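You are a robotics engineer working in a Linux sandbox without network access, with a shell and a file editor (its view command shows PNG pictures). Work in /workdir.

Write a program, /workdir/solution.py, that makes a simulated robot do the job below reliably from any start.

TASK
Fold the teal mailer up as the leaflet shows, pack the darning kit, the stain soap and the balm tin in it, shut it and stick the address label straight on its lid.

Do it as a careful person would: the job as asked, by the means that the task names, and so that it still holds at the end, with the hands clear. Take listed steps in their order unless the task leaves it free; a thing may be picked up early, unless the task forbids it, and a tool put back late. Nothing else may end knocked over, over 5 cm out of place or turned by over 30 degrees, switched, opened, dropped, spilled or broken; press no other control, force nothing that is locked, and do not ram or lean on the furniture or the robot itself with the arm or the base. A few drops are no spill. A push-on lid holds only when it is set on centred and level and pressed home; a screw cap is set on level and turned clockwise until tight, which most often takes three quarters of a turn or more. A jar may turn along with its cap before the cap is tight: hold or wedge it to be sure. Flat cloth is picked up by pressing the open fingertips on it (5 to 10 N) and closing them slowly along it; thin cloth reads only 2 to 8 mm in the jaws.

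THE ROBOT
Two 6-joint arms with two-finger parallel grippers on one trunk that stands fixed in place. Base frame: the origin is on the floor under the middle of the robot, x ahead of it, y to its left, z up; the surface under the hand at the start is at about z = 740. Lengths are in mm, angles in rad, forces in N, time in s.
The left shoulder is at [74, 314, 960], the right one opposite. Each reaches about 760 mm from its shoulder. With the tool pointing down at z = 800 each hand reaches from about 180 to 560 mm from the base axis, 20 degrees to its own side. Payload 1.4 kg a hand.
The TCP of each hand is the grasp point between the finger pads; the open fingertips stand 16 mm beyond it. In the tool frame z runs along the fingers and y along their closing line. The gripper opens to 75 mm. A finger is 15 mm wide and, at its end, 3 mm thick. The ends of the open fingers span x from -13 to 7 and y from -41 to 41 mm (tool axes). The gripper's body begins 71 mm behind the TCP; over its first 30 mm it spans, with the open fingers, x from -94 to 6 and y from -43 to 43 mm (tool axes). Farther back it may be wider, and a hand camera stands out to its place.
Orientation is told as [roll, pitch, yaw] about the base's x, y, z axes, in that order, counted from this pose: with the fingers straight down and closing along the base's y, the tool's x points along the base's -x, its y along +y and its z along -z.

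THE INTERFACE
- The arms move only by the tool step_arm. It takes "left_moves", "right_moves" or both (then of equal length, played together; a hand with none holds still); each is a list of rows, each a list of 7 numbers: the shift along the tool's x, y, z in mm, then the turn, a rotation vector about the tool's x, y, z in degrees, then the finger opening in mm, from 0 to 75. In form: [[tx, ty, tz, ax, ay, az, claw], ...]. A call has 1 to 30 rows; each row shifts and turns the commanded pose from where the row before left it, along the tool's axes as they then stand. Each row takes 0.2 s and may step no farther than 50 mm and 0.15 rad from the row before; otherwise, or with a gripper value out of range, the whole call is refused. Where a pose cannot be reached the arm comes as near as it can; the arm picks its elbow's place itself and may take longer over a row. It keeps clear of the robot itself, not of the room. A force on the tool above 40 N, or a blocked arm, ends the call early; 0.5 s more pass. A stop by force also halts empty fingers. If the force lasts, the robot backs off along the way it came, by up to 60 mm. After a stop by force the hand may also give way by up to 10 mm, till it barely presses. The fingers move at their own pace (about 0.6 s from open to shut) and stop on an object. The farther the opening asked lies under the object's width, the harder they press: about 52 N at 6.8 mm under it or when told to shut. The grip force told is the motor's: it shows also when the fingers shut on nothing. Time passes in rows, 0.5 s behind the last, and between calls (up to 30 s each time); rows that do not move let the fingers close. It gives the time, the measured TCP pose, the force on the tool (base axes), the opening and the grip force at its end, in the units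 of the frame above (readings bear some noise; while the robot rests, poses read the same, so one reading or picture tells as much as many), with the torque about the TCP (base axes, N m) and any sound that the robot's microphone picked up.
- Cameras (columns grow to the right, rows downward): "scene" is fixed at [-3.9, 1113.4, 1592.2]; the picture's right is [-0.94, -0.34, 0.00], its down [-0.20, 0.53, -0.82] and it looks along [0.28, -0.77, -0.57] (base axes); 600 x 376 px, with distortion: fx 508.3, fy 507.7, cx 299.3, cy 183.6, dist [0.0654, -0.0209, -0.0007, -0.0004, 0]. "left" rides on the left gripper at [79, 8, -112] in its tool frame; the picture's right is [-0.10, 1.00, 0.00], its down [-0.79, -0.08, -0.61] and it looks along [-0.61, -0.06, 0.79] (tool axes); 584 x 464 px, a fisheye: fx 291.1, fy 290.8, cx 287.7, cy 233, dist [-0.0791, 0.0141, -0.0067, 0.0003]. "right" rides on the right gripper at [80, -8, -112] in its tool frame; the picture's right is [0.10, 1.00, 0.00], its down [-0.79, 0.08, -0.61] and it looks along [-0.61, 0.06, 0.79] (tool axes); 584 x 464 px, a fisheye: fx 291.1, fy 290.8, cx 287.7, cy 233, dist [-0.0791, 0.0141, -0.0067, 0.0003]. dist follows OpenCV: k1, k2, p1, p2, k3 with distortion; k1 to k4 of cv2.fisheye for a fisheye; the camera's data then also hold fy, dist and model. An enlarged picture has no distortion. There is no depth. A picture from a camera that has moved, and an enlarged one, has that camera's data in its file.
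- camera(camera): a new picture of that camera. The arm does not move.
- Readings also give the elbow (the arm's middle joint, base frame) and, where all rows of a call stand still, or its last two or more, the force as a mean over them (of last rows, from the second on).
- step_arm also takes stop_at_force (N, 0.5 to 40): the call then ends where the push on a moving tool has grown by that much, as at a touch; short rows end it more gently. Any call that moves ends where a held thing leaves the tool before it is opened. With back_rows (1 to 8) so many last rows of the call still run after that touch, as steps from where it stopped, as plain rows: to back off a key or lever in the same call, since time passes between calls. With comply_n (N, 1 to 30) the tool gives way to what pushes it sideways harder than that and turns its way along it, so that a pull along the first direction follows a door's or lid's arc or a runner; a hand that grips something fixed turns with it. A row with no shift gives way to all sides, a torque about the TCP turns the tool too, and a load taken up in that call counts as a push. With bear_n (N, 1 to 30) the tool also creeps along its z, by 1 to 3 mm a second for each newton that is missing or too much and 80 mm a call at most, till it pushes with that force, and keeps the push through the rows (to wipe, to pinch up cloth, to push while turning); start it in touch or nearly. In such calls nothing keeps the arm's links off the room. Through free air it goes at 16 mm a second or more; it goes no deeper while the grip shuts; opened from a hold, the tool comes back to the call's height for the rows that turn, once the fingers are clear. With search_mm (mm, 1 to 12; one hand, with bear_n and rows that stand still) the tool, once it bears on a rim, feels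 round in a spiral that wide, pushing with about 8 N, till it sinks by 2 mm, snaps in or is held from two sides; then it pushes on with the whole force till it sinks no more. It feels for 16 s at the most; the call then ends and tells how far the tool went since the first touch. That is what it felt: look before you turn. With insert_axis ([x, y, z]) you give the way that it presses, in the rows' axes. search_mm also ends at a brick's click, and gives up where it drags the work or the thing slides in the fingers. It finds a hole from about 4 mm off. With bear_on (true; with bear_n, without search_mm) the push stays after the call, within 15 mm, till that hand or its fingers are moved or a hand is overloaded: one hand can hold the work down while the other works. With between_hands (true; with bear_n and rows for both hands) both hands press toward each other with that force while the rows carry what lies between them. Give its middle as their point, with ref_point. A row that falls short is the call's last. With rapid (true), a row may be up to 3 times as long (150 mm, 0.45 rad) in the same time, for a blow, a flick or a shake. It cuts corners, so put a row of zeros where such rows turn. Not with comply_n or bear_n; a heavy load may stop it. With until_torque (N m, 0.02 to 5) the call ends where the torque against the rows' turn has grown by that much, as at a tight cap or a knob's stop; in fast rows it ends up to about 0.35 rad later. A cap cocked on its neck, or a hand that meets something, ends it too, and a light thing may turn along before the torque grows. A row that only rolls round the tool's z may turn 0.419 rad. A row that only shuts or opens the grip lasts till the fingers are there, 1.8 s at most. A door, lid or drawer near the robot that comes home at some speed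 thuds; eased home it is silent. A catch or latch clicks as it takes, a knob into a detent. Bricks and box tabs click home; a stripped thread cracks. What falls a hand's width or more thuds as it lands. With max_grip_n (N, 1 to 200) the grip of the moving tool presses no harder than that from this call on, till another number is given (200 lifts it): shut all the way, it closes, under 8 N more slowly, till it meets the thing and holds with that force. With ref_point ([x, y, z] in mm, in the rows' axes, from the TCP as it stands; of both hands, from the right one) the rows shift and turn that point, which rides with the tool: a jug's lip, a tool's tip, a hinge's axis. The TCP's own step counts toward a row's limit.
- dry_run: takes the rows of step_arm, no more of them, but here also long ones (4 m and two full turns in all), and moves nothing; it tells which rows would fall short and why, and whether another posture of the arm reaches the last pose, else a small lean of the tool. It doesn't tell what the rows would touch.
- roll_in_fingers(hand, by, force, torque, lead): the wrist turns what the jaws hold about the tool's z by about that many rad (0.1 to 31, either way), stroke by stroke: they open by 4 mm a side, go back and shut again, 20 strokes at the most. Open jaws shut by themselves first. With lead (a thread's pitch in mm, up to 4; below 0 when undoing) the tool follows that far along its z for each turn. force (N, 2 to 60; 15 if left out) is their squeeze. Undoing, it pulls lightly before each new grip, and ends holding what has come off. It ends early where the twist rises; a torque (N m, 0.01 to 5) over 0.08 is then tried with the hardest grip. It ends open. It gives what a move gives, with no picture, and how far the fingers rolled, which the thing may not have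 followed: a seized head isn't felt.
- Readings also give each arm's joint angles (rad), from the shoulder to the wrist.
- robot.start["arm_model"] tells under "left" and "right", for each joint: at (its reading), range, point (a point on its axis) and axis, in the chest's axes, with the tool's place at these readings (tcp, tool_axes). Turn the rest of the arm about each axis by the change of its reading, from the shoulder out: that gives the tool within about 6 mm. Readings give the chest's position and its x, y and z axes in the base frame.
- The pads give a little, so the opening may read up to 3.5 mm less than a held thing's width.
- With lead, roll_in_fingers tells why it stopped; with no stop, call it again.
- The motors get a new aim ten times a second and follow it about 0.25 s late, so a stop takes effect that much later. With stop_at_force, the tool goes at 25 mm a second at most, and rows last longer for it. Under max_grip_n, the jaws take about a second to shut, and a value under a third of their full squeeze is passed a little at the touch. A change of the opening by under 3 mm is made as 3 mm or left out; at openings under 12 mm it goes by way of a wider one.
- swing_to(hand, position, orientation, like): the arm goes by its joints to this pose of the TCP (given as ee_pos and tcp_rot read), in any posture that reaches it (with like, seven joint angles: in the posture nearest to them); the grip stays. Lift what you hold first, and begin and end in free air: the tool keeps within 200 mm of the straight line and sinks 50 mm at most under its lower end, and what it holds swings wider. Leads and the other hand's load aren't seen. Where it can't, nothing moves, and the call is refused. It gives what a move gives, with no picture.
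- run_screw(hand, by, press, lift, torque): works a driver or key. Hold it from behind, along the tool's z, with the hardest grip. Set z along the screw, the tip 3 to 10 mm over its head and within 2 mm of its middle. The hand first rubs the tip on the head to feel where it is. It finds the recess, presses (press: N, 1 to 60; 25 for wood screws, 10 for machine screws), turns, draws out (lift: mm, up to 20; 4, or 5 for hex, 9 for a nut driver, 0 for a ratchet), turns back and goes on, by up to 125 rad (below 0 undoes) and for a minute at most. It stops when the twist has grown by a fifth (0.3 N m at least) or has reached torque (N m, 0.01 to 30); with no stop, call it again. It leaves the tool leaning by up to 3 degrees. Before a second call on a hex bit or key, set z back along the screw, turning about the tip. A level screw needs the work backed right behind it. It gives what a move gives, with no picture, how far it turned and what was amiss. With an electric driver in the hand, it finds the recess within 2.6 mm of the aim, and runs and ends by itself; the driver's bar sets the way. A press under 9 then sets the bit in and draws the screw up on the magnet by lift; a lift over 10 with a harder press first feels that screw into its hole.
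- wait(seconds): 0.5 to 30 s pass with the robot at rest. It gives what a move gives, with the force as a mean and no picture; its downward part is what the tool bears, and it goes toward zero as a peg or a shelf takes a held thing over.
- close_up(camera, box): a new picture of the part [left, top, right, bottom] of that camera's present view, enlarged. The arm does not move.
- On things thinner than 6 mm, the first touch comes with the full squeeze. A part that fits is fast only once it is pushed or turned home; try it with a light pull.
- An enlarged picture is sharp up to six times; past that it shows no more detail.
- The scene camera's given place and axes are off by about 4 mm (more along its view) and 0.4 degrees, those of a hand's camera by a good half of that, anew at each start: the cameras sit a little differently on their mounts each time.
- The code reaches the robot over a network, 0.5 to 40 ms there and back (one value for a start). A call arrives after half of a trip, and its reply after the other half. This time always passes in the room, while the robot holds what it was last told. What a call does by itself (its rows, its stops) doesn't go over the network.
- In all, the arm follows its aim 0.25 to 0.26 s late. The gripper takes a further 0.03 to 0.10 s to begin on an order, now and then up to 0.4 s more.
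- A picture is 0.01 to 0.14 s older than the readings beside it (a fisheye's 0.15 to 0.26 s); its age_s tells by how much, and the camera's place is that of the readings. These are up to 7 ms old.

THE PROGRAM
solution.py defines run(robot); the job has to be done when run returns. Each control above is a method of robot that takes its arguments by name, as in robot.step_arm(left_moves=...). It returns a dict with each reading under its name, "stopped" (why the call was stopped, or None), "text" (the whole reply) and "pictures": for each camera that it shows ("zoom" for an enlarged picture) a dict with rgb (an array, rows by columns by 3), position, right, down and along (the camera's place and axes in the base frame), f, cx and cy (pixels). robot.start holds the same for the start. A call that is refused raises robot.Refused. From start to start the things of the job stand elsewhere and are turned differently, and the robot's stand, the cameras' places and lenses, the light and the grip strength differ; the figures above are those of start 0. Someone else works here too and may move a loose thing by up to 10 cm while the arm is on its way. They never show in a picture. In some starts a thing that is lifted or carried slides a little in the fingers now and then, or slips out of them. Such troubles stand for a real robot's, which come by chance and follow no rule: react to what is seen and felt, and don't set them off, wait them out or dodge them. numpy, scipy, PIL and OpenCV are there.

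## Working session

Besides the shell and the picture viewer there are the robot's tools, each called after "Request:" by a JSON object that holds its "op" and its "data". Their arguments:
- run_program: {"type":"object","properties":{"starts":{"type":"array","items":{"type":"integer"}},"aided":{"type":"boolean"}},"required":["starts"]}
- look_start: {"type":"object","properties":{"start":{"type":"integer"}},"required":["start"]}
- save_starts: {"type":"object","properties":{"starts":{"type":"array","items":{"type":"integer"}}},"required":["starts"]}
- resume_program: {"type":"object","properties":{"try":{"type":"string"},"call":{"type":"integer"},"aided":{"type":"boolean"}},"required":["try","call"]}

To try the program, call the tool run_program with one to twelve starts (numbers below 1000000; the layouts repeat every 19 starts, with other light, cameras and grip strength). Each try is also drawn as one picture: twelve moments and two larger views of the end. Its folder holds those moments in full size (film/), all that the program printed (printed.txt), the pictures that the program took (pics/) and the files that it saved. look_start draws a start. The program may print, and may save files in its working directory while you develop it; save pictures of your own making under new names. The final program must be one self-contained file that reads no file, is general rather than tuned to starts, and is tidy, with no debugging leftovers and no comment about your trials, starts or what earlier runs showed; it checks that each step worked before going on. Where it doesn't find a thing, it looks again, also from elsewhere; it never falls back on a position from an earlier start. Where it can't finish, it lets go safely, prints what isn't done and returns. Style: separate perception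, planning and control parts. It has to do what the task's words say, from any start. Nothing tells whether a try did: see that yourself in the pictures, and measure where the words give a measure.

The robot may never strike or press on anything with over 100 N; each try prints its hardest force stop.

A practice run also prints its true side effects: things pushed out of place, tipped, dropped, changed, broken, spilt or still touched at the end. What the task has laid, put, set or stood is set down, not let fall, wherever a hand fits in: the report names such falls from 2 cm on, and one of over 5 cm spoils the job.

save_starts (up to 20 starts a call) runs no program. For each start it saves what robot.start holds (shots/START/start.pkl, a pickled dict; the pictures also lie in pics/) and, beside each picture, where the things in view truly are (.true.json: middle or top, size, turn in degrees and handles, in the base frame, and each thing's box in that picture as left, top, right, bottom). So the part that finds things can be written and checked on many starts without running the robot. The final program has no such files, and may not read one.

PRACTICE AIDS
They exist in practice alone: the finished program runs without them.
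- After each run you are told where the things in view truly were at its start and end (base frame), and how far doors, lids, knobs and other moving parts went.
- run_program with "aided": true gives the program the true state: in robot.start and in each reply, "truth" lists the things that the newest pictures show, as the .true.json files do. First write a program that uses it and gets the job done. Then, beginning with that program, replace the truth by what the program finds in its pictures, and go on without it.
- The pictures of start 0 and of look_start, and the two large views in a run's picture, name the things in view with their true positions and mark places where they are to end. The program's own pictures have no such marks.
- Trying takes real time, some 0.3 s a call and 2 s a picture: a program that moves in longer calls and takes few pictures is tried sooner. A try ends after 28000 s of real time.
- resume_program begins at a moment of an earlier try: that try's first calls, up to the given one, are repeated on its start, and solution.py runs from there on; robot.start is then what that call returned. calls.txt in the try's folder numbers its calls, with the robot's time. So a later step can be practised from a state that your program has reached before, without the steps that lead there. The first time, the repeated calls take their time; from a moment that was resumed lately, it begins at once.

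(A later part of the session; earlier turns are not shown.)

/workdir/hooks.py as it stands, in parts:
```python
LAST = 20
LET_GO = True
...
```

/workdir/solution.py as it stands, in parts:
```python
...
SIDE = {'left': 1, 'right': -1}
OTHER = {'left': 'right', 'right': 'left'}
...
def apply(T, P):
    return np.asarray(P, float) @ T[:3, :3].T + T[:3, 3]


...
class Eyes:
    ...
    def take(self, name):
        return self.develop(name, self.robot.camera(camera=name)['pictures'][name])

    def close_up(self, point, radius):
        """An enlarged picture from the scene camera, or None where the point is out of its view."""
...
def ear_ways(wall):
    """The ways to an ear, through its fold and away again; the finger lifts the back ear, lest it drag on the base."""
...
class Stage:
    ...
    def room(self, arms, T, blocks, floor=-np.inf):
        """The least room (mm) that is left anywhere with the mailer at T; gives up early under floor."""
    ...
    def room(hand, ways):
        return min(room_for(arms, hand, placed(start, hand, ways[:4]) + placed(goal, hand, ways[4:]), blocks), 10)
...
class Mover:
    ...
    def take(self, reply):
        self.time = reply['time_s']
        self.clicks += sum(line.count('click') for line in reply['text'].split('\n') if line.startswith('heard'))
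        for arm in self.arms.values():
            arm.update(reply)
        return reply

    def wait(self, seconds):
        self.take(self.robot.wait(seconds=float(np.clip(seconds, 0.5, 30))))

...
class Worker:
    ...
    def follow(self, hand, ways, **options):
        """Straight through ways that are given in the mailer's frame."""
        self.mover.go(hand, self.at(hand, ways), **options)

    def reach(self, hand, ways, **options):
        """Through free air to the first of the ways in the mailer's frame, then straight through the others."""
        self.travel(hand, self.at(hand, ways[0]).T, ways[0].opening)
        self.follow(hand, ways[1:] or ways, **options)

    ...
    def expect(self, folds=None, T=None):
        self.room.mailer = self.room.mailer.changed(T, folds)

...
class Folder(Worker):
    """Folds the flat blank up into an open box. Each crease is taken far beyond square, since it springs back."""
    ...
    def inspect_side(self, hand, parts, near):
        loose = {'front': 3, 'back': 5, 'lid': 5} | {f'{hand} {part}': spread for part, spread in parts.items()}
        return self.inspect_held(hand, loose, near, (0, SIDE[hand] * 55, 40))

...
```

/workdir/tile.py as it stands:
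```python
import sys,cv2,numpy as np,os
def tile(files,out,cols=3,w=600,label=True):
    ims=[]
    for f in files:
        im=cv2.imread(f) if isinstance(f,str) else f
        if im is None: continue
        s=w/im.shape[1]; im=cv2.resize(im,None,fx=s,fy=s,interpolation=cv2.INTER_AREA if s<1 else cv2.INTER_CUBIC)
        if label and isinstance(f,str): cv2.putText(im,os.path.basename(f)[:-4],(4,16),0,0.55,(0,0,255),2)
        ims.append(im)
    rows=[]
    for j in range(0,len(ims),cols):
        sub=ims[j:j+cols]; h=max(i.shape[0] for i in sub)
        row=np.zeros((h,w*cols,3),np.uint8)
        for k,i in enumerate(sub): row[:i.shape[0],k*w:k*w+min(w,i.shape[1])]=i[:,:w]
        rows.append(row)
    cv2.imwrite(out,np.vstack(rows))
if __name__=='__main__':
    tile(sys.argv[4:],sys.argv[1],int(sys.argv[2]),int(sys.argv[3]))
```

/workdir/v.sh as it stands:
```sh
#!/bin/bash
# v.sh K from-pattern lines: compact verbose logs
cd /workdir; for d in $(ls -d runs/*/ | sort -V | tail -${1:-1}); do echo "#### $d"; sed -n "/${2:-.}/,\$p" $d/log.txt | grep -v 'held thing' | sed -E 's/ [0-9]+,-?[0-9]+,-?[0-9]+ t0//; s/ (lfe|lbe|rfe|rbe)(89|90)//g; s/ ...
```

View /tmp/a.png

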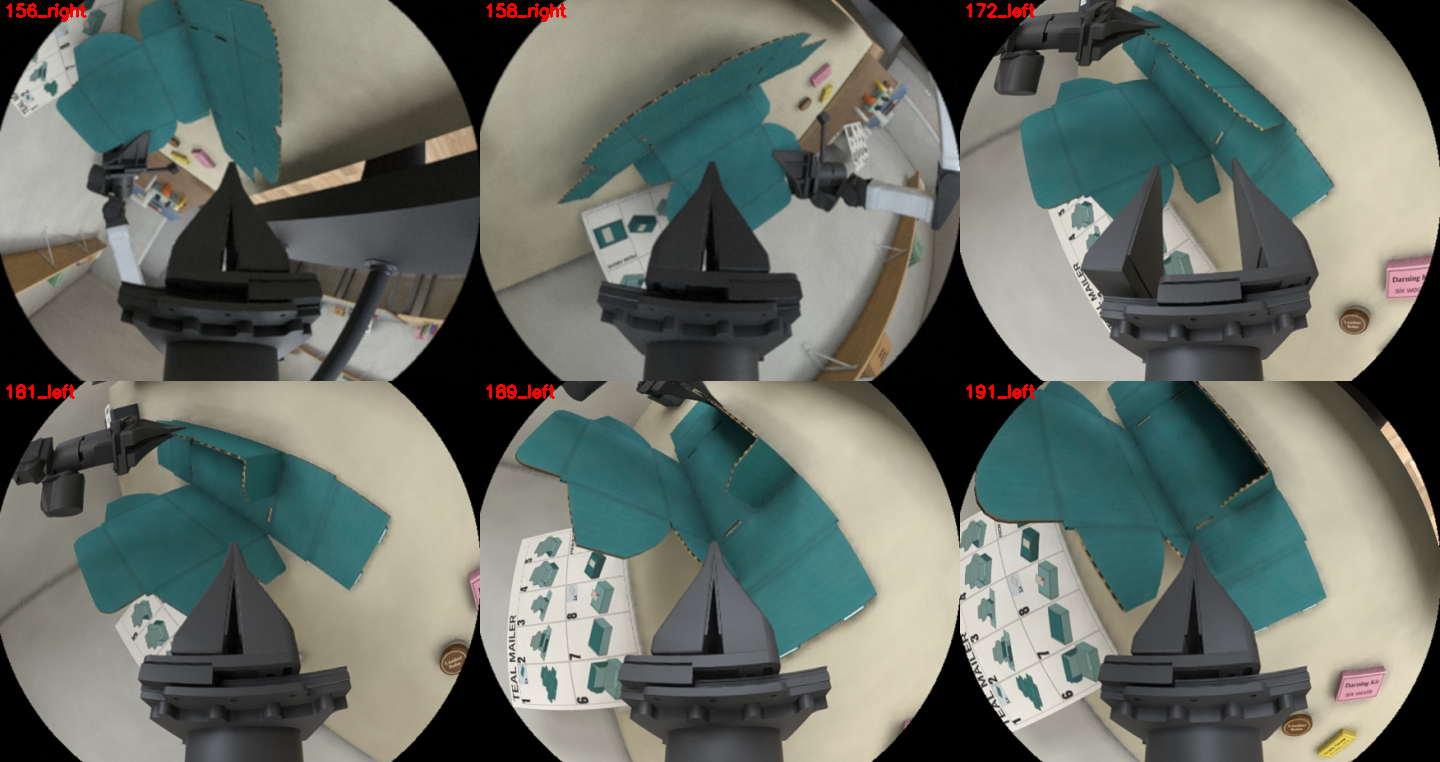

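```bash
cd /workdir && echo "fold_ears" > verbose.txt; sed -i 's/^LAST = 20/LAST = 6/' hooks.py; python3 build.py dev; grep -n "^def ear_way(" -A12 src/plans.py; grep -h "edge .* back ear" runs/12[468]_*/log.txt runs/132*/log.txt | awk '{printf "%s/%s ",$5,$6}'
```

```text
2888 lines
119:def ear_way(wall, angle, reach=42.0, z=14.0, off=7.0, force=0.0):
120-    """A fingertip on the outside of an ear of the upright front or back wall."""
121-    if wall == 'front':
122-        s, R = -1, tool_axes((0.176, -0.839, -1), (-0.94, 0.342, 0))
123-    else:
124-        yaw, forward, inward = (np.interp(angle, (35, 90, 110, 130, 150, 165), values) for values in (
125-            (0, 42, 52, 54, 60, 72), (15, 21, 24, 38, 48, 48), (52, 46, 48, 52, 50, 43)))
126-        s, R = 1, rot(EY, -forward) @ slanted(0, inward, -yaw)
127-    point = (s * (64 - reach * sind(angle) + off * cosd(angle)), 100 + reach * cosd(angle) + off * sind(angle), z)
128-    return Way(tip_at(point, R), 0, (-s * force * cosd(angle), -force * sind(angle), 0))
129-
130-
131-def ear_ways(wall):
91/90.3 None/None 113/None 93/91.5 111/None 95/92.7 109/None 95/93.2 97/None 93/92.1 105/None 95/94.3 107/None 93/91.4 101/None 97/94.9 113/None 95/93.9 None/None None/None None/None 3/4.8 95/93.4 103/None 83/81.8 93/None 89/86.6 101/None 5/4.7 93/92.0 103/None 3/4.8 93/91.4 99/None 3/4.6 83/81.3 101/None 91/89.6 109/None 
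```

Request:
{"op": "run_program", "data": {"starts": [113], "aided": true}}

```text
start 113: the program ran to its end; ended at 336 s after 156 calls; force stops 0; side effects: care parcel front is still touched; picture: runs/139_start113/film.png
truly, at the start (base frame, mm): teal mailer middle [269.0, 0.0, 741.0], turned -105.0 degrees; darning kit middle [356.0, 402.0, 748.0], turned 150.0 degrees; teal mailer inside top [273.0, -1.0, 743.0], turned -105.0 degrees; stain soap middle [291.0, 297.0, 748.0], turned 157.0 degrees; balm tin middle [416.0, 283.0, 748.0], turned 138.0 degrees; address label middle [296.0, -418.0, 815.0], turned -76.0 degrees; teal mailer right back ear middle [328.0, -149.0, 741.0], turned to 0.0 degrees (shut 90.0, open 0.0); teal mailer back wall middle [364.0, -25.0, 741.0], turned to -0.0 degrees (shut 90.0, open 0.0); teal mailer right outer wall middle [233.0, -132.0, 741.0], turned to 0.0 degrees (shut 90.0, open 0.0); teal mailer right wall top middle [223.0, -168.0, 741.0], turned to 0.0 degrees (shut 90.0, open 0.0); teal mailer right lid wing middle [426.0, -164.0, 741.0], turned to 0.0 degrees (shut 90.0, open 0.0); teal mailer lid middle [457.0, -51.0, 741.0], turned to -0.0 degrees (shut 90.0, open 0.0); teal mailer right inner wall middle [213.0, -204.0, 741.0], turned to 0.0 degrees (shut 90.0, open 0.0); teal mailer right front ear middle [142.0, -98.0, 741.0], turned to -0.0 degrees (shut 90.0, open 0.0); teal mailer front wall middle [175.0, 26.0, 741.0], turned to 0.0 degrees (shut 90.0, open 0.0); teal mailer left wall top middle [315.0, 169.0, 741.0], turned to 0.0 degrees (shut 90.0, open 0.0)
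truly, at the end (base frame, mm): teal mailer middle [399.0, 2.0, 742.0], turned -94.0 degrees; darning kit middle [356.0, 402.0, 748.0], turned 150.0 degrees; teal mailer inside top [403.0, 2.0, 743.0], turned -94.0 degrees; stain soap middle [423.0, 529.0, 748.0], turned -147.0 degrees; balm tin middle [468.0, 424.0, 748.0], turned 165.0 degrees; address label middle [296.0, -418.0, 815.0], turned -76.0 degrees; teal mailer right front ear middle [328.0, -122.0, 774.0], turned to 0.9 degrees (shut 90.0, open 0.0); teal mailer left lid wing middle [465.0, 115.0, 873.0], turned to -8.0 degrees (shut 90.0, open 0.0); teal mailer front wall middle [336.0, 6.0, 775.0], turned to 90.7 degrees (shut 90.0, open 0.0); teal mailer right outer wall middle [390.0, -135.0, 742.0], turned to 0.5 degrees (shut 90.0, open 0.0); teal mailer right wall top middle [388.0, -172.0, 742.0], turned to 0.7 degrees (shut 90.0, open 0.0); teal mailer left back ear middle [461.0, 126.0, 774.0], turned to 15.7 degrees (shut 90.0, open 0.0); teal mailer left front ear middle [371.0, 104.0, 774.0], turned to 89.0 degrees (shut 90.0, open 0.0); teal mailer back wall middle [460.0, -2.0, 776.0], turned to 94.2 degrees (shut 90.0, open 0.0); teal mailer right back ear middle [468.0, -127.0, 775.0], turned to -32.4 degrees (shut 90.0, open 0.0); teal mailer right lid wing middle [446.0, -119.0, 872.0], turned to 0.2 degrees (shut 90.0, open 0.0)
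truly, parts that move: teal mailer right back ear turns from 90 (shut) to 0 (open) degrees: 0 at the start, -77.3 to 1.3 on the way, -32.4 at the end; teal mailer back wall turns from 90 (shut) to 0 (open) degrees: -0 at the start, -0 to 161.9 on the way, 94.2 at the end; teal mailer right outer wall turns from 90 (shut) to 0 (open) degrees: 0 at the start, -0.1 to 2.2 on the way, 0.5 at the end; teal mailer right wall top turns from 90 (shut) to 0 (open) degrees: 0 at the start, 0 to 0.8 on the way, 0.7 at the end; teal mailer right lid wing turns from 90 (shut) to 0 (open) degrees: 0 at the start, 0 to 0.2 on the way, 0.2 at the end; teal mailer lid turns from 90 (shut) to 0 (open) degrees: -0 at the start, -8.4 to 13.1 on the way, -0.5 at the end; teal mailer right inner wall turns from 90 (shut) to 0 (open) degrees: 0 at the start, 0 to 0.6 on the way, 0.6 at the end; teal mailer right front ear turns from 90 (shut) to 0 (open) degrees: -0 at the start, -0 to 1.7 on the way, 0.9 at the end
```

```bash
cd /workdir && ./v.sh 1 '== 5' 40 | cut -c1-190; grep places $(ls -d runs/* | tail -1)/log.txt
```

```text
#### runs/139_start113/
== 5 raise_front_wall call 123 t=245 TRUE B104 lbe-44 lw2
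 weak c126 v1 sup 0.94 [0.8 1.3 0.3]
 fit7 c128 v2 sup 0.95 n390 err [-2.9 0.9 2.1] 0 B78~1/76 L-6~2/-3 lbe-38~1/-35 rbe-39~2/? 15<inspect:2048<raise_front_wall:223
 pinch right 4.8 True
== 6 fold_ears('left',) call 138 t=287 TRUE F89 B91 rbe-32
 fit8 c140 v1 sup 0.97 n307 err [-0.4 -1.8 0.1] 0 F87~3/89 B92~1/91 L-2~1/? lbe-36~2/? 15<inspect:2048<inspect_held:2269<in
 @2285 c142 l tip[-110. 130. 15.] lag[-1. -1. 1.] a0 w0.0 F89 B91 rbe-32
 @2286 c143 l tip[-38. 66. 11.] lag[10. 7. -3.] a2 w0.0 F88 B91 lfe152 lbe-35
 @2288 c145 l tip[-35. 184. 67.] lag[-2. -0. -3.] a1 w0.0 F88 lbe-35
 fit9 c147 v1 sup 0.97 n315 err [0.8 1.4 0.5] 1 F87~3/89 B91~1/91 L-1~1/? lfe82~25/89 15<inspect:2048<inspect_held:2269<in
 edge left front ear 93 89.1
 @2285 c149 l tip[130. 130. 14.] lag[-2. 1. -3.] a0 w0.0 F88 B91 lbe-35
 @2286 c150 l tip[79. 94. 29.] lag[31. 23. 14.] a8 w0.0 F90 B93 lbe49
 @2288 c152 l tip[ 51. 186. 65.] lag[-3. -0. -5.] a1 w0.0 F91 lbe16
 weak c154 v1 sup 0.79 [0.4 0.6 0.1]
 fit10 c156 v2 sup 0.80 n351 err [-1. 0.4 -0.6] 1 F94~1/91 B93~1/94 L1~1/? lbe82~25/16 15<inspect:2048<inspect_held:2269<in
 edge left back ear 81 15.7
== END call 155 t=336 cpu 19 TRUE F91 B94 lbe16 rbe-32
  places scoop 332,10,13 upright 415,5,14 back 425,5,-20 front 400,10,33 left 400,10,-6 right 400,62,8 pack 400,100,-10 tuck 428,88,-10 shut 403,7,-0
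```

```bash
cd /workdir && cat > /tmp/x.py <<'EOF'
def fold_ears(self, hand):
    self.inspect_side(hand, {'back ear': 12}, ear_ways('front')[0][0])
    for wall in ('front', 'back'):
        name, (approach, fold, away) = f'{hand} {wall} ear', ear_ways(wall)
        self.reach(hand, approach, rest=1)
        if wall == 'front': self.follow(hand, fold, speed=70, rest=2)
        else:
            for i, way in enumerate(fold):
                self.follow(hand, way, speed=70, rest=1)
                if 2 <= i <= 7:
                    self.eyes.close_up(apply(self.room.mailer.T, (50, SIDE[hand] * 110, 30)), 90); self.eyes.take(OTHER[hand])
        self.mover.wait(8)
        self.follow(hand, away, speed=100)
        self.expect({name: 82})
        view = self.inspect_side(hand, {f'{wall} ear': 25}, away[-1]).views[-1]
Folder.fold_ears = fold_ears
EOF
head -c 300 solution.py | head -2; grep -c DEVELOPMENT solution.py; grep LAST hooks.py
```

```text
"""Folds the teal mailer up, packs the three items in it, shuts it and sticks the address label on its lid.

1
LAST = 6
```

Request:
{"op": "resume_program", "data": {"try": "139_start113", "call": 138, "aided": true}}

```text
start 113: the program ran to its end; ended at 340 s after 37 calls; force stops 0; side effects: care parcel front is still touched; picture: runs/140_start113/film.png
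truly, at the start (base frame, mm): teal mailer middle [269.0, 0.0, 741.0], turned -105.0 degrees; darning kit middle [356.0, 402.0, 748.0], turned 150.0 degrees; teal mailer inside top [273.0, -1.0, 743.0], turned -105.0 degrees; stain soap middle [291.0, 297.0, 748.0], turned 157.0 degrees; balm tin middle [416.0, 283.0, 748.0], turned 138.0 degrees; address label middle [296.0, -418.0, 815.0], turned -76.0 degrees; teal mailer right back ear middle [328.0, -149.0, 741.0], turned to 0.0 degrees (shut 90.0, open 0.0); teal mailer back wall middle [364.0, -25.0, 741.0], turned to -0.0 degrees (shut 90.0, open 0.0); teal mailer right outer wall middle [233.0, -132.0, 741.0], turned to 0.0 degrees (shut 90.0, open 0.0); teal mailer right wall top middle [223.0, -168.0, 741.0], turned to 0.0 degrees (shut 90.0, open 0.0); teal mailer right lid wing middle [426.0, -164.0, 741.0], turned to 0.0 degrees (shut 90.0, open 0.0); teal mailer lid middle [457.0, -51.0, 741.0], turned to -0.0 degrees (shut 90.0, open 0.0); teal mailer right inner wall middle [213.0, -204.0, 741.0], turned to 0.0 degrees (shut 90.0, open 0.0); teal mailer right front ear middle [142.0, -98.0, 741.0], turned to -0.0 degrees (shut 90.0, open 0.0); teal mailer front wall middle [175.0, 26.0, 741.0], turned to 0.0 degrees (shut 90.0, open 0.0); teal mailer left wall top middle [315.0, 169.0, 741.0], turned to 0.0 degrees (shut 90.0, open 0.0)
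truly, at the end (base frame, mm): teal mailer middle [400.0, 5.0, 742.0], turned -93.0 degrees; darning kit middle [356.0, 402.0, 748.0], turned 150.0 degrees; teal mailer inside top [404.0, 5.0, 743.0], turned -93.0 degrees; stain soap middle [423.0, 529.0, 748.0], turned -147.0 degrees; balm tin middle [468.0, 424.0, 748.0], turned 165.0 degrees; address label middle [296.0, -418.0, 815.0], turned -76.0 degrees; teal mailer right front ear middle [328.0, -120.0, 774.0], turned to 0.9 degrees (shut 90.0, open 0.0); teal mailer front wall middle [336.0, 9.0, 775.0], turned to 90.1 degrees (shut 90.0, open 0.0); teal mailer left lid wing middle [464.0, 119.0, 873.0], turned to -7.7 degrees (shut 90.0, open 0.0); teal mailer left inner wall middle [412.0, 216.0, 742.0], turned to 0.1 degrees (shut 90.0, open 0.0); teal mailer left wall top middle [410.0, 180.0, 742.0], turned to 1.1 degrees (shut 90.0, open 0.0); teal mailer right outer wall middle [391.0, -132.0, 742.0], turned to 0.6 degrees (shut 90.0, open 0.0); teal mailer left back ear middle [463.0, 130.0, 774.0], turned to 10.4 degrees (shut 90.0, open 0.0); teal mailer left outer wall middle [408.0, 142.0, 742.0], turned to -0.0 degrees (shut 90.0, open 0.0); teal mailer left front ear middle [370.0, 107.0, 774.0], turned to 89.6 degrees (shut 90.0, open 0.0); teal mailer right wall top middle [389.0, -170.0, 742.0], turned to 0.7 degrees (shut 90.0, open 0.0)
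truly, parts that move: teal mailer right back ear turns from 90 (shut) to 0 (open) degrees: 0 at the start, -77.3 to 1.3 on the way, -32.4 at the end; teal mailer back wall turns from 90 (shut) to 0 (open) degrees: -0 at the start, -0 to 161.9 on the way, 94.8 at the end; teal mailer right outer wall turns from 90 (shut) to 0 (open) degrees: 0 at the start, -0.1 to 2.2 on the way, 0.6 at the end; teal mailer right wall top turns from 90 (shut) to 0 (open) degrees: 0 at the start, 0 to 0.8 on the way, 0.7 at the end; teal mailer right lid wing turns from 90 (shut) to 0 (open) degrees: 0 at the start, 0 to 0.2 on the way, 0.2 at the end; teal mailer lid turns from 90 (shut) to 0 (open) degrees: -0 at the start, -8.4 to 13.1 on the way, -0.5 at the end; teal mailer right inner wall turns from 90 (shut) to 0 (open) degrees: 0 at the start, 0 to 0.6 on the way, 0.6 at the end; teal mailer right front ear turns from 90 (shut) to 0 (open) degrees: -0 at the start, -0 to 1.7 on the way, 0.9 at the end
```

```bash
cd /workdir && d=$(ls -d runs/* | tail -1); tail -16 $d/log.txt | cut -c1-150; ls $d/pics/*.png | xargs -n1 basename | tr '\n' ' '
```

```text
    @13 c145 l tip[-35. 184.  65.] lag[-2. -1. -5.] a1 w0.0 410,8,-6 t0 F89 lfe90 lbe-35 lw-8
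  fit2 c147 v1 sup 0.97 n313 err [1.  1.  0.5] 1 F87~3/89 B91~1/91 L-1~1/? lfe82~25/90 15<inspect:2048<inspect_held:2269<in
    @5 c149 l tip[129. 129.  13.] lag[-3.  1. -4.] a0 w0.0 410,8,-6 t0 F88 B91 lbe-35 lw-8
    @9 c150 l tip[100. 132.  16.] lag[ 2.  1. -0.] a1 w0.0 410,8,-6 t0 F88 lfe90 lbe-23 lw-8
    @9 c151 l tip[ 75. 138.  13.] lag[ 1. -0. -2.] a0 w0.0 410,8,-6 t0 F88 lfe90 lbe2 lw-8
    @9 c152 l tip[ 62. 137.  17.] lag[-2. -3.  3.] a0 w0.0 409,9,-5 t0 F89 lfe90 lbe12 lw-8
    @9 c155 l tip[ 60. 134.  18.] lag[ 8. -2.  3.] a2 w0.0 408,10,-4 t0 F89 lfe90 lbe13 lw-8
    @9 c158 l tip[ 58. 133.  19.] lag[15.  2.  2.] a4 w0.0 407,10,-4 t0 F89 lfe90 lbe14 lw-8
    @9 c161 l tip[ 63. 111.  26.] lag[21. -2.  8.] a5 w0.0 401,13,-2 t0 F90 B100 lfe90 lbe14 lw-8
    @9 c164 l tip[ 64. 105.  27.] lag[28.  8. 12.] a7 w0.0 401,12,-3 t1 F90 B101 lfe90 lbe22 lw-8 lo-3 lt2
    @9 c167 l tip[74. 90. 34.] lag[36. 12. 20.] a8 w0.0 402,12,-3 t1 F90 B101 lfe90 lbe25 lw-8 lo-3 lt2
    @9 c170 l tip[85. 85. 37.] lag[38. 18. 25.] a9 w0.0 402,11,-3 t1 F90 B101 lfe90 lbe26 lw-8 lo-3 lt2
    @9 c171 l tip[90. 81. 34.] lag[36. 19. 22.] a8 w0.0 403,9,-4 t1 F90 B96 lfe90 lbe42 lw-8 lo-3 lt2
    @13 c173 l tip[ 51. 183.  65.] lag[-2. -0. -5.] a1 w0.0 397,11,-3 t0 F90 lfe90 lbe10 lw-8
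  fit3 c175 v1 sup 0.83 n212 err [ 0.7  1.  -0.4] 0 F91~1/90 B95~1/95 L-1~1/? lbe82~25/10 15<inspect:2048<inspect_held:2269<in
== END call 174 t=340 cpu 2 TRUE 398,11,-3 t0 F90 B95 lfe90 lbe10 lw-8
173_left.png 182_left.png 188_zoom.png 189_right.png 191_zoom.png 192_right.png 194_zoom.png 195_right.png 197_zoom.png 198_right.png 200_zoom.png 201_right.png 203_zoom.png 204_right.png 211_left.png 
```

```bash
cd /workdir && d=$(ls -d runs/* | tail -1); python3 tile.py /tmp/a.png 3 480 $d/pics/{188_zoom,191_zoom,197_zoom,189_right,192_right,198_right}.png; sed -n '/^PANELS/,/^$/p' src/mailer.py | head -40; sed -n '1,/^PANELS/p' src/mailer.py | tail -32
```

```text
PANELS = cut_pattern()

def both_halves(half):
    return half + [(x, -y) for x, y in half[::-1]]


def cut_pattern():
    """The blank's panels: name -> (parent, point on the crease, its axis, outline).

    The mailer's frame lies under the middle of its base, x toward the lid and y to the left.
    """
    ear = [(65.5, 100), (66, 155), (70, 159), (113, 159), (127, 133), (129, 100)]
    wing = [(134, 92), (138, 107), (150, 123), (170, 139.5), (186, 149.5), (227, 150), (248, 92)]
    panels = {
        'base': (None, (0, 0), EY, both_halves([(-64, 103), (64, 103)])),
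        'front': ('base', (-64, 0), EY, both_halves([(-121, 0.1), (-124, 7), (-131, 10), (-131, 100), (-64, 100)])),
        'back': ('base', (64, 0), -EY, both_halves([(64, 100), (132.5, 100)])),
        'lid': ('back', (132.5, 0), -EY, both_halves([(132.5, 92), (255, 92)])),
        'tuck': ('lid', (255, 0), -EY, both_halves([(255, 87), (296, 87), (310, 81), (316, 67)])),
    }
    for side, s in SIDE.items():
        for name, parent, y, outline in (
                ('front ear', 'front', 100, [(-x, y) for x, y in ear]),
                ('back ear', 'back', 100, ear),
                ('wing', 'lid', 92, wing),
                ('outer', 'base', 103, [(-64, 103), (-64, 171), (64, 171), (64, 103)]),
                ('top', side + ' outer', 171, [(-62, 171), (-62, 178), (62, 178), (62, 171)]),
                ('inner', side + ' top', 178, [(-60, 178), (-58, 242.6), (58, 242.6), (60, 178)])):
            panels[f'{side} {name}'] = (parent, (0, s * y), s * EX, [(x, s * y) for x, y in outline])
    return {name: (parent, vec(*point, CARD / 2), axis, np.array([(*p, CARD / 2) for p in outline], float))
            for name, (parent, point, axis, outline) in panels.items()}


PANELS = cut_pattern()
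```

View /tmp/a.png

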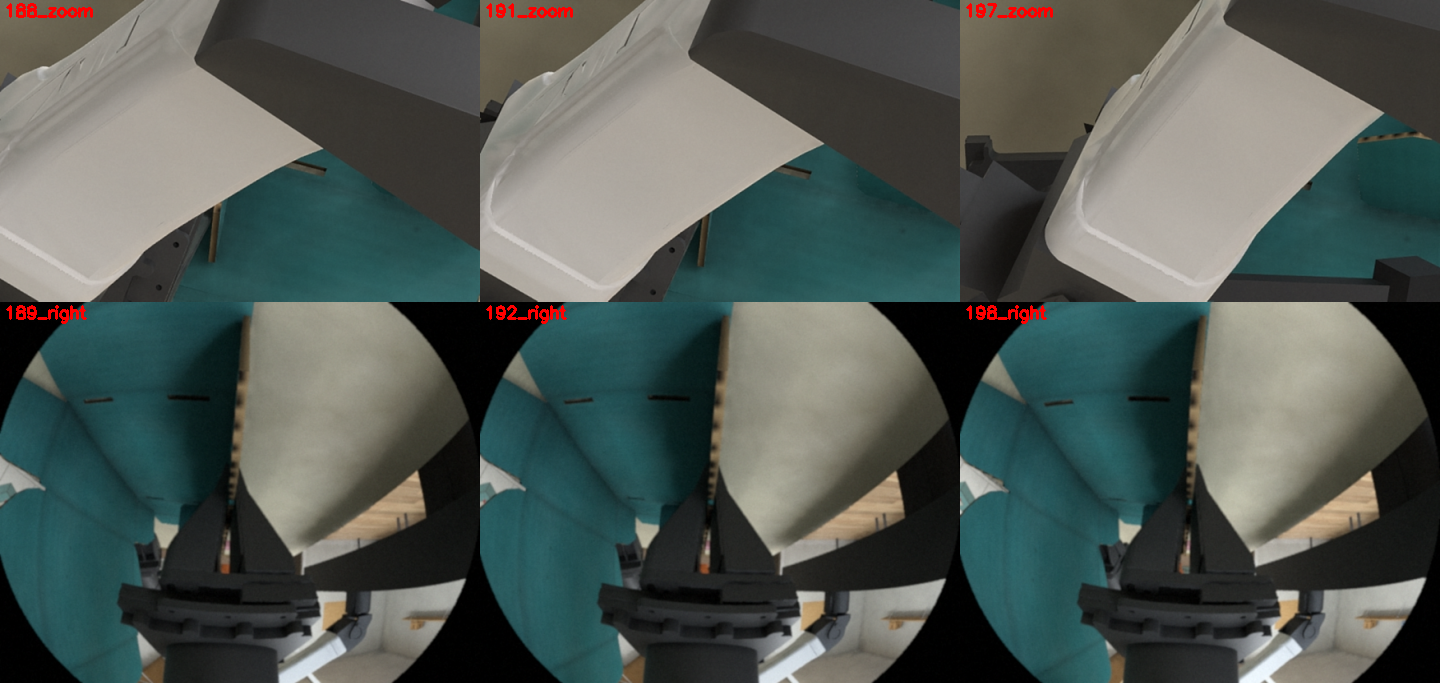

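```bash
cd /workdir && for d in runs/11[89]_* runs/12[0-9]_* runs/132*; do [ -f $d/log.txt ] && grep -q "edge .* back ear" $d/log.txt && echo $d $(grep "edge .* back ear" $d/log.txt | awk '{printf "%s:%s/%s ",substr($2,1,1),$5,$6}') $(grep -A4 "round_it = " $d/solution.py | md5sum | cut -c1-4); done; grep -A7 "round_it = " runs/126_start27/solution.py
```

```text
runs/121_start11 l:7/9.1 l:83/81.6 0411
runs/122_start11 l:81/80.0 2a97
runs/123_start11 l:81/80.6 d05f
runs/124_start11 l:91/90.3 r:None/None r:113/None d05f
runs/124_start12 l:93/91.5 r:111/None d05f
runs/124_start13 l:95/92.7 r:109/None d05f
runs/124_start15 l:95/93.2 r:97/None d05f
runs/124_start16 l:93/92.1 r:105/None d05f
runs/126_start19 l:95/94.3 r:107/None d05f
runs/126_start20 l:93/91.4 r:101/None d05f
runs/126_start24 l:97/94.9 r:113/None d05f
runs/126_start27 l:95/93.9 r:None/None r:None/None r:None/None d05f
runs/128_start22 l:3/4.8 l:95/93.4 r:103/None 0fb5
runs/128_start25 l:83/81.8 r:93/None 0fb5
runs/128_start26 l:89/86.6 r:101/None 0fb5
runs/128_start46 l:5/4.7 l:93/92.0 r:103/None 0fb5
runs/128_start55 l:3/4.8 l:93/91.4 r:99/None 0fb5
runs/128_start56 l:3/4.6 l:83/81.3 r:101/None 0fb5
runs/132_start109 l:91/89.6 r:109/None 0fb5
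        round_it = [Way(tip_at(p, slanted(15, 52)), 0)
                    for p in ((60, 230, 60), (138, 190, 25), (135, 135, 12), (100, 138, 12), (72, 143, 12))]
        approach = round_it[:3]
        fold = round_it[3:] + [ear_way(wall, a, reach, z, force=force) for a, reach, z, force in (
            (15, 44, 12, 3), (35, 44, 15, 5), (50, 44, 17, 5), (75, 43, 18, 5), (100, 42, 17, 4), (125, 42, 15, 3),
            (145, 42, 14, 2), (162, 42, 14, 2))]
    away = [ear_way(wall, a) for a in (135, 110, 85)] + [ear_way(wall, 70, off=15), ear_way(wall, 70, 60, 70, 70)]
    return approach, fold, away
```

```bash
cd /workdir && cat hooks.py | head -80 && cat /tmp/x.py && grep -n "ear_ways\|def fold_ears\|def ear_angle\|def fold_by_edge\|def has_slid" src/*.py
```

```text
LAST = 6
LET_GO = True
_cal = Eyes.calibrate
def _calibrate(s, sightings, blank):
    T, size = _cal(s, sightings, blank); U = SPY.thing('teal mailer')
    say('calib', len(sightings), 'worst', np.sort(size)[-3:], 'gauge', _err(T, U))
    if U is not None: SPY.G = T @ inv(U)
    return T, size
Eyes.calibrate = _calibrate
def _dump(v): return dict(name=v.name, rgb=v.rgb, pose=v.pose, clear=v.clear > .5, f=v.f, centre=v.centre, dist=v.dist, fisheye=v.fisheye)
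_acc = Worker.accept; NFIT = [0]
def _accept(s, fit, spread):
    U = SPY.thing('teal mailer'); f = SPY.folds(); NFIT[0] += 1
    say('  fit%d c%d v%d sup %.2f n%d' % (NFIT[0], SPY.calls, len(fit.views), fit.support, fit.hits.sum()), 'err', _err(fit.mailer.T, U),
        ' '.join('%s%.0f~%.0f/%s' % (_abbr(k), fit.mailer.folds[k], d, '%.0f' % f[k] if k in f else '?') for k, d in zip(fit.loose, fit.doubt[6:])), _where()[8:44])
    return _acc(s, fit, spread)
Worker.accept = _accept
_fm = fit_mailer; NFM = [0]
def fit_mailer(views, guess, spread, loose):
    fit = _fm(views, guess, spread, loose)
    if SPY.job.room.feeder is not None:
        NFM[0] += 1; pickle.dump(dict(views=[_dump(v) for v in views], guess=(guess.T, guess.folds), spread=spread, loose=loose, fit=(fit.mailer.T, fit.mailer.folds), truth=(SPY.thing('teal mailer'), SPY.folds())), open('look%03d.pkl' % SPY.calls, 'wb'))
        if fit.support < .8 or fit.doubt[[0, 1, 5]].max() > 1: say('   weak c%d v%d sup %.2f' % (SPY.calls, len(views), fit.support), fit.doubt[[0, 1, 5]])
    return fit
_li = Packer.look_at_item
def _look_at_item(s, name, view=None):
    d = _li(s, name, view); say('  item', name, 'moved %.0f' % d, 'err', _err(s.room.items[name], SPY.thing(name), 180)); return d
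Packer.look_at_item = _look_at_item
_pi = Worker.pinch
def _pinch(s, hand, a, b):
    r = _pi(s, hand, a, b); say('  pinch', hand, s.mover[hand].width, r); return r
Worker.pinch = _pinch
def after(job, spy, i):
    r = job.room
    if i == 0: say('far %.0f' % (r.far - apply(r.mailer.T, (316, 0, 0))[0]), 'label', _err(r.label, spy.thing('address label')), *['| ' + _err(T, spy.thing(n), 180) for n, T in r.items.items()])
    if i == 1: say('  places', *['%s %.0f,%.0f,%.0f' % (k, *T[:2, 3], heading(T)) for k, T in job.places.items()])
def failed(job, spy):
    job.eyes.close_up(apply(job.room.mailer.T, (0, 0, 60)), 260)
    for h in SIDE: job.eyes.take(h)
VERBOSE = open('/workdir/verbose.txt').read().split() if os.path.exists('/workdir/verbose.txt') else []
_mv = Mover.move
def _move(s, paths, *a, **k):
    try: _mv(s, paths, *a, **k)
    finally:
        names = [f.name for f in traceback.extract_stack()]
        if any(v in names for v in VERBOSE):
            U = SPY.thing('teal mailer'); U = inv(SPY.job.room.mailer.T if U is None else U); line = [f.lineno for f in traceback.extract_stack() if f.name in VERBOSE][-1]
            say('    @%d c%d' % (line, SPY.calls), *['%s tip%s lag%s a%.0f w%.1f' % (h[0], np.round(apply(U @ s[h].pose, (0, 0, 16))), np.round(apply(U @ s[h].pose, (0, 0, 16)) - apply(U @ s[h].aim, (0, 0, 16))), gap(s[h].pose, s[h].aim)[1], s[h].width) for h in paths], SPY.brief()[5:])
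Mover.move = _move
if os.path.exists('/tmp/x.py'): exec(open('/tmp/x.py').read())
if SPY.job.places:
    for _k, _s in STAGES.items(): SPY.job.places.setdefault(_k, lying(*_s.nominal))
_fsol = fit_solid
def fit_solid(views, name, T, *a, **k):
    R, m = _fsol(views, name, T, *a, **k)
    pickle.dump(dict(views=[dict(_dump(v), table=v.table) for v in views], name=name, T=T, a=a, k=k, fit=(R, m), truth=SPY.all.get('address label' if name == 'label' else name), G=SPY.G), open('solid%03d.pkl' % SPY.calls, 'wb'))
    if name == 'label' and SPY.job.places and m > 2: say('  label c%d misfit %.1f' % (SPY.calls, m), None if R is None else (np.round((inv(T) @ R)[:3, 3], 1), np.degrees(rotvec((inv(T) @ R)[:3, :3])), np.round(R[:3, 3]), round(heading(R), 1)), 'true', [(apply(SPY.G, t['centre']).round(), t['yaw'] + 90 + round(heading(SPY.G), 1), t['tilt']) for t in [SPY.all.get('address label')] if t], _where()[:40])
    return R, m

_fol = fit_on_lid
def fit_on_lid(view, lid, corners, T, spread):
    R, m = _fol(view, lid, corners, T, spread); t = SPY.all.get('address label')
    pickle.dump(dict(view=_dump(view), lid=lid, corners=corners, T=T, spread=spread, truth=t, G=SPY.G, box=SPY.thing('teal mailer')), open('lid%03d.pkl' % SPY.calls, 'wb'))
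    say('  label c%d onlid misfit %.1f' % (SPY.calls, m), None if R is None else (np.round((inv(T) @ R)[:3, 3], 1), np.degrees(rotvec((inv(T) @ R)[:3, :3]))), 'eye', apply(inv(lid), view.pose[:3, 3]).round(),
        'true in box', apply(inv(SPY.thing('teal mailer')) @ SPY.G, t['centre']).round(), t['yaw'] - SPY.all['teal mailer']['yaw'], t['tilt'])
    return R, m
_fbe = fold_by_edge
def fold_by_edge(view, mailer, name, *a, **k):
    r = _fbe(view, mailer, name, *a, **k); say('  edge', name, r, SPY.folds().get(name)); return r
def fold_ears(self, hand):
    self.inspect_side(hand, {'back ear': 12}, ear_ways('front')[0][0])
    for wall in ('front', 'back'):
        name, (approach, fold, away) = f'{hand} {wall} ear', ear_ways(wall)
        self.reach(hand, approach, rest=1)
        if wall == 'front': self.follow(hand, fold, speed=70, rest=2)
        else:
            for i, way in enumerate(fold):
                self.follow(hand, way, speed=70, rest=1)
                if 2 <= i <= 7:
                    self.eyes.close_up(apply(self.room.mailer.T, (50, SIDE[hand] * 110, 30)), 90); self.eyes.take(OTHER[hand])
        self.mover.wait(8)
        self.follow(hand, away, speed=100)
        self.expect({name: 82})
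        view = self.inspect_side(hand, {f'{wall} ear': 25}, away[-1]).views[-1]
Folder.fold_ears = fold_ears
src/folding.py:123:    def has_slid(self, hand):
src/folding.py:151:    def fold_ears(self, hand):
src/folding.py:152:        self.inspect_side(hand, {'back ear': 12}, ear_ways('front')[0][0])
src/folding.py:154:            name, (approach, fold, away) = f'{hand} {wall} ear', ear_ways(wall)
src/outline.py:156:def fold_by_edge(view, mailer, name, angles, corners=slice(2, 6)):
src/outline.py:171:def ear_angle(view, mailer, name):
src/plans.py:131:def ear_ways(wall):
src/stages.py:118:    ears = flat(*ear_ways('front')[:2], *ear_ways('back')[:2])[::2]
```

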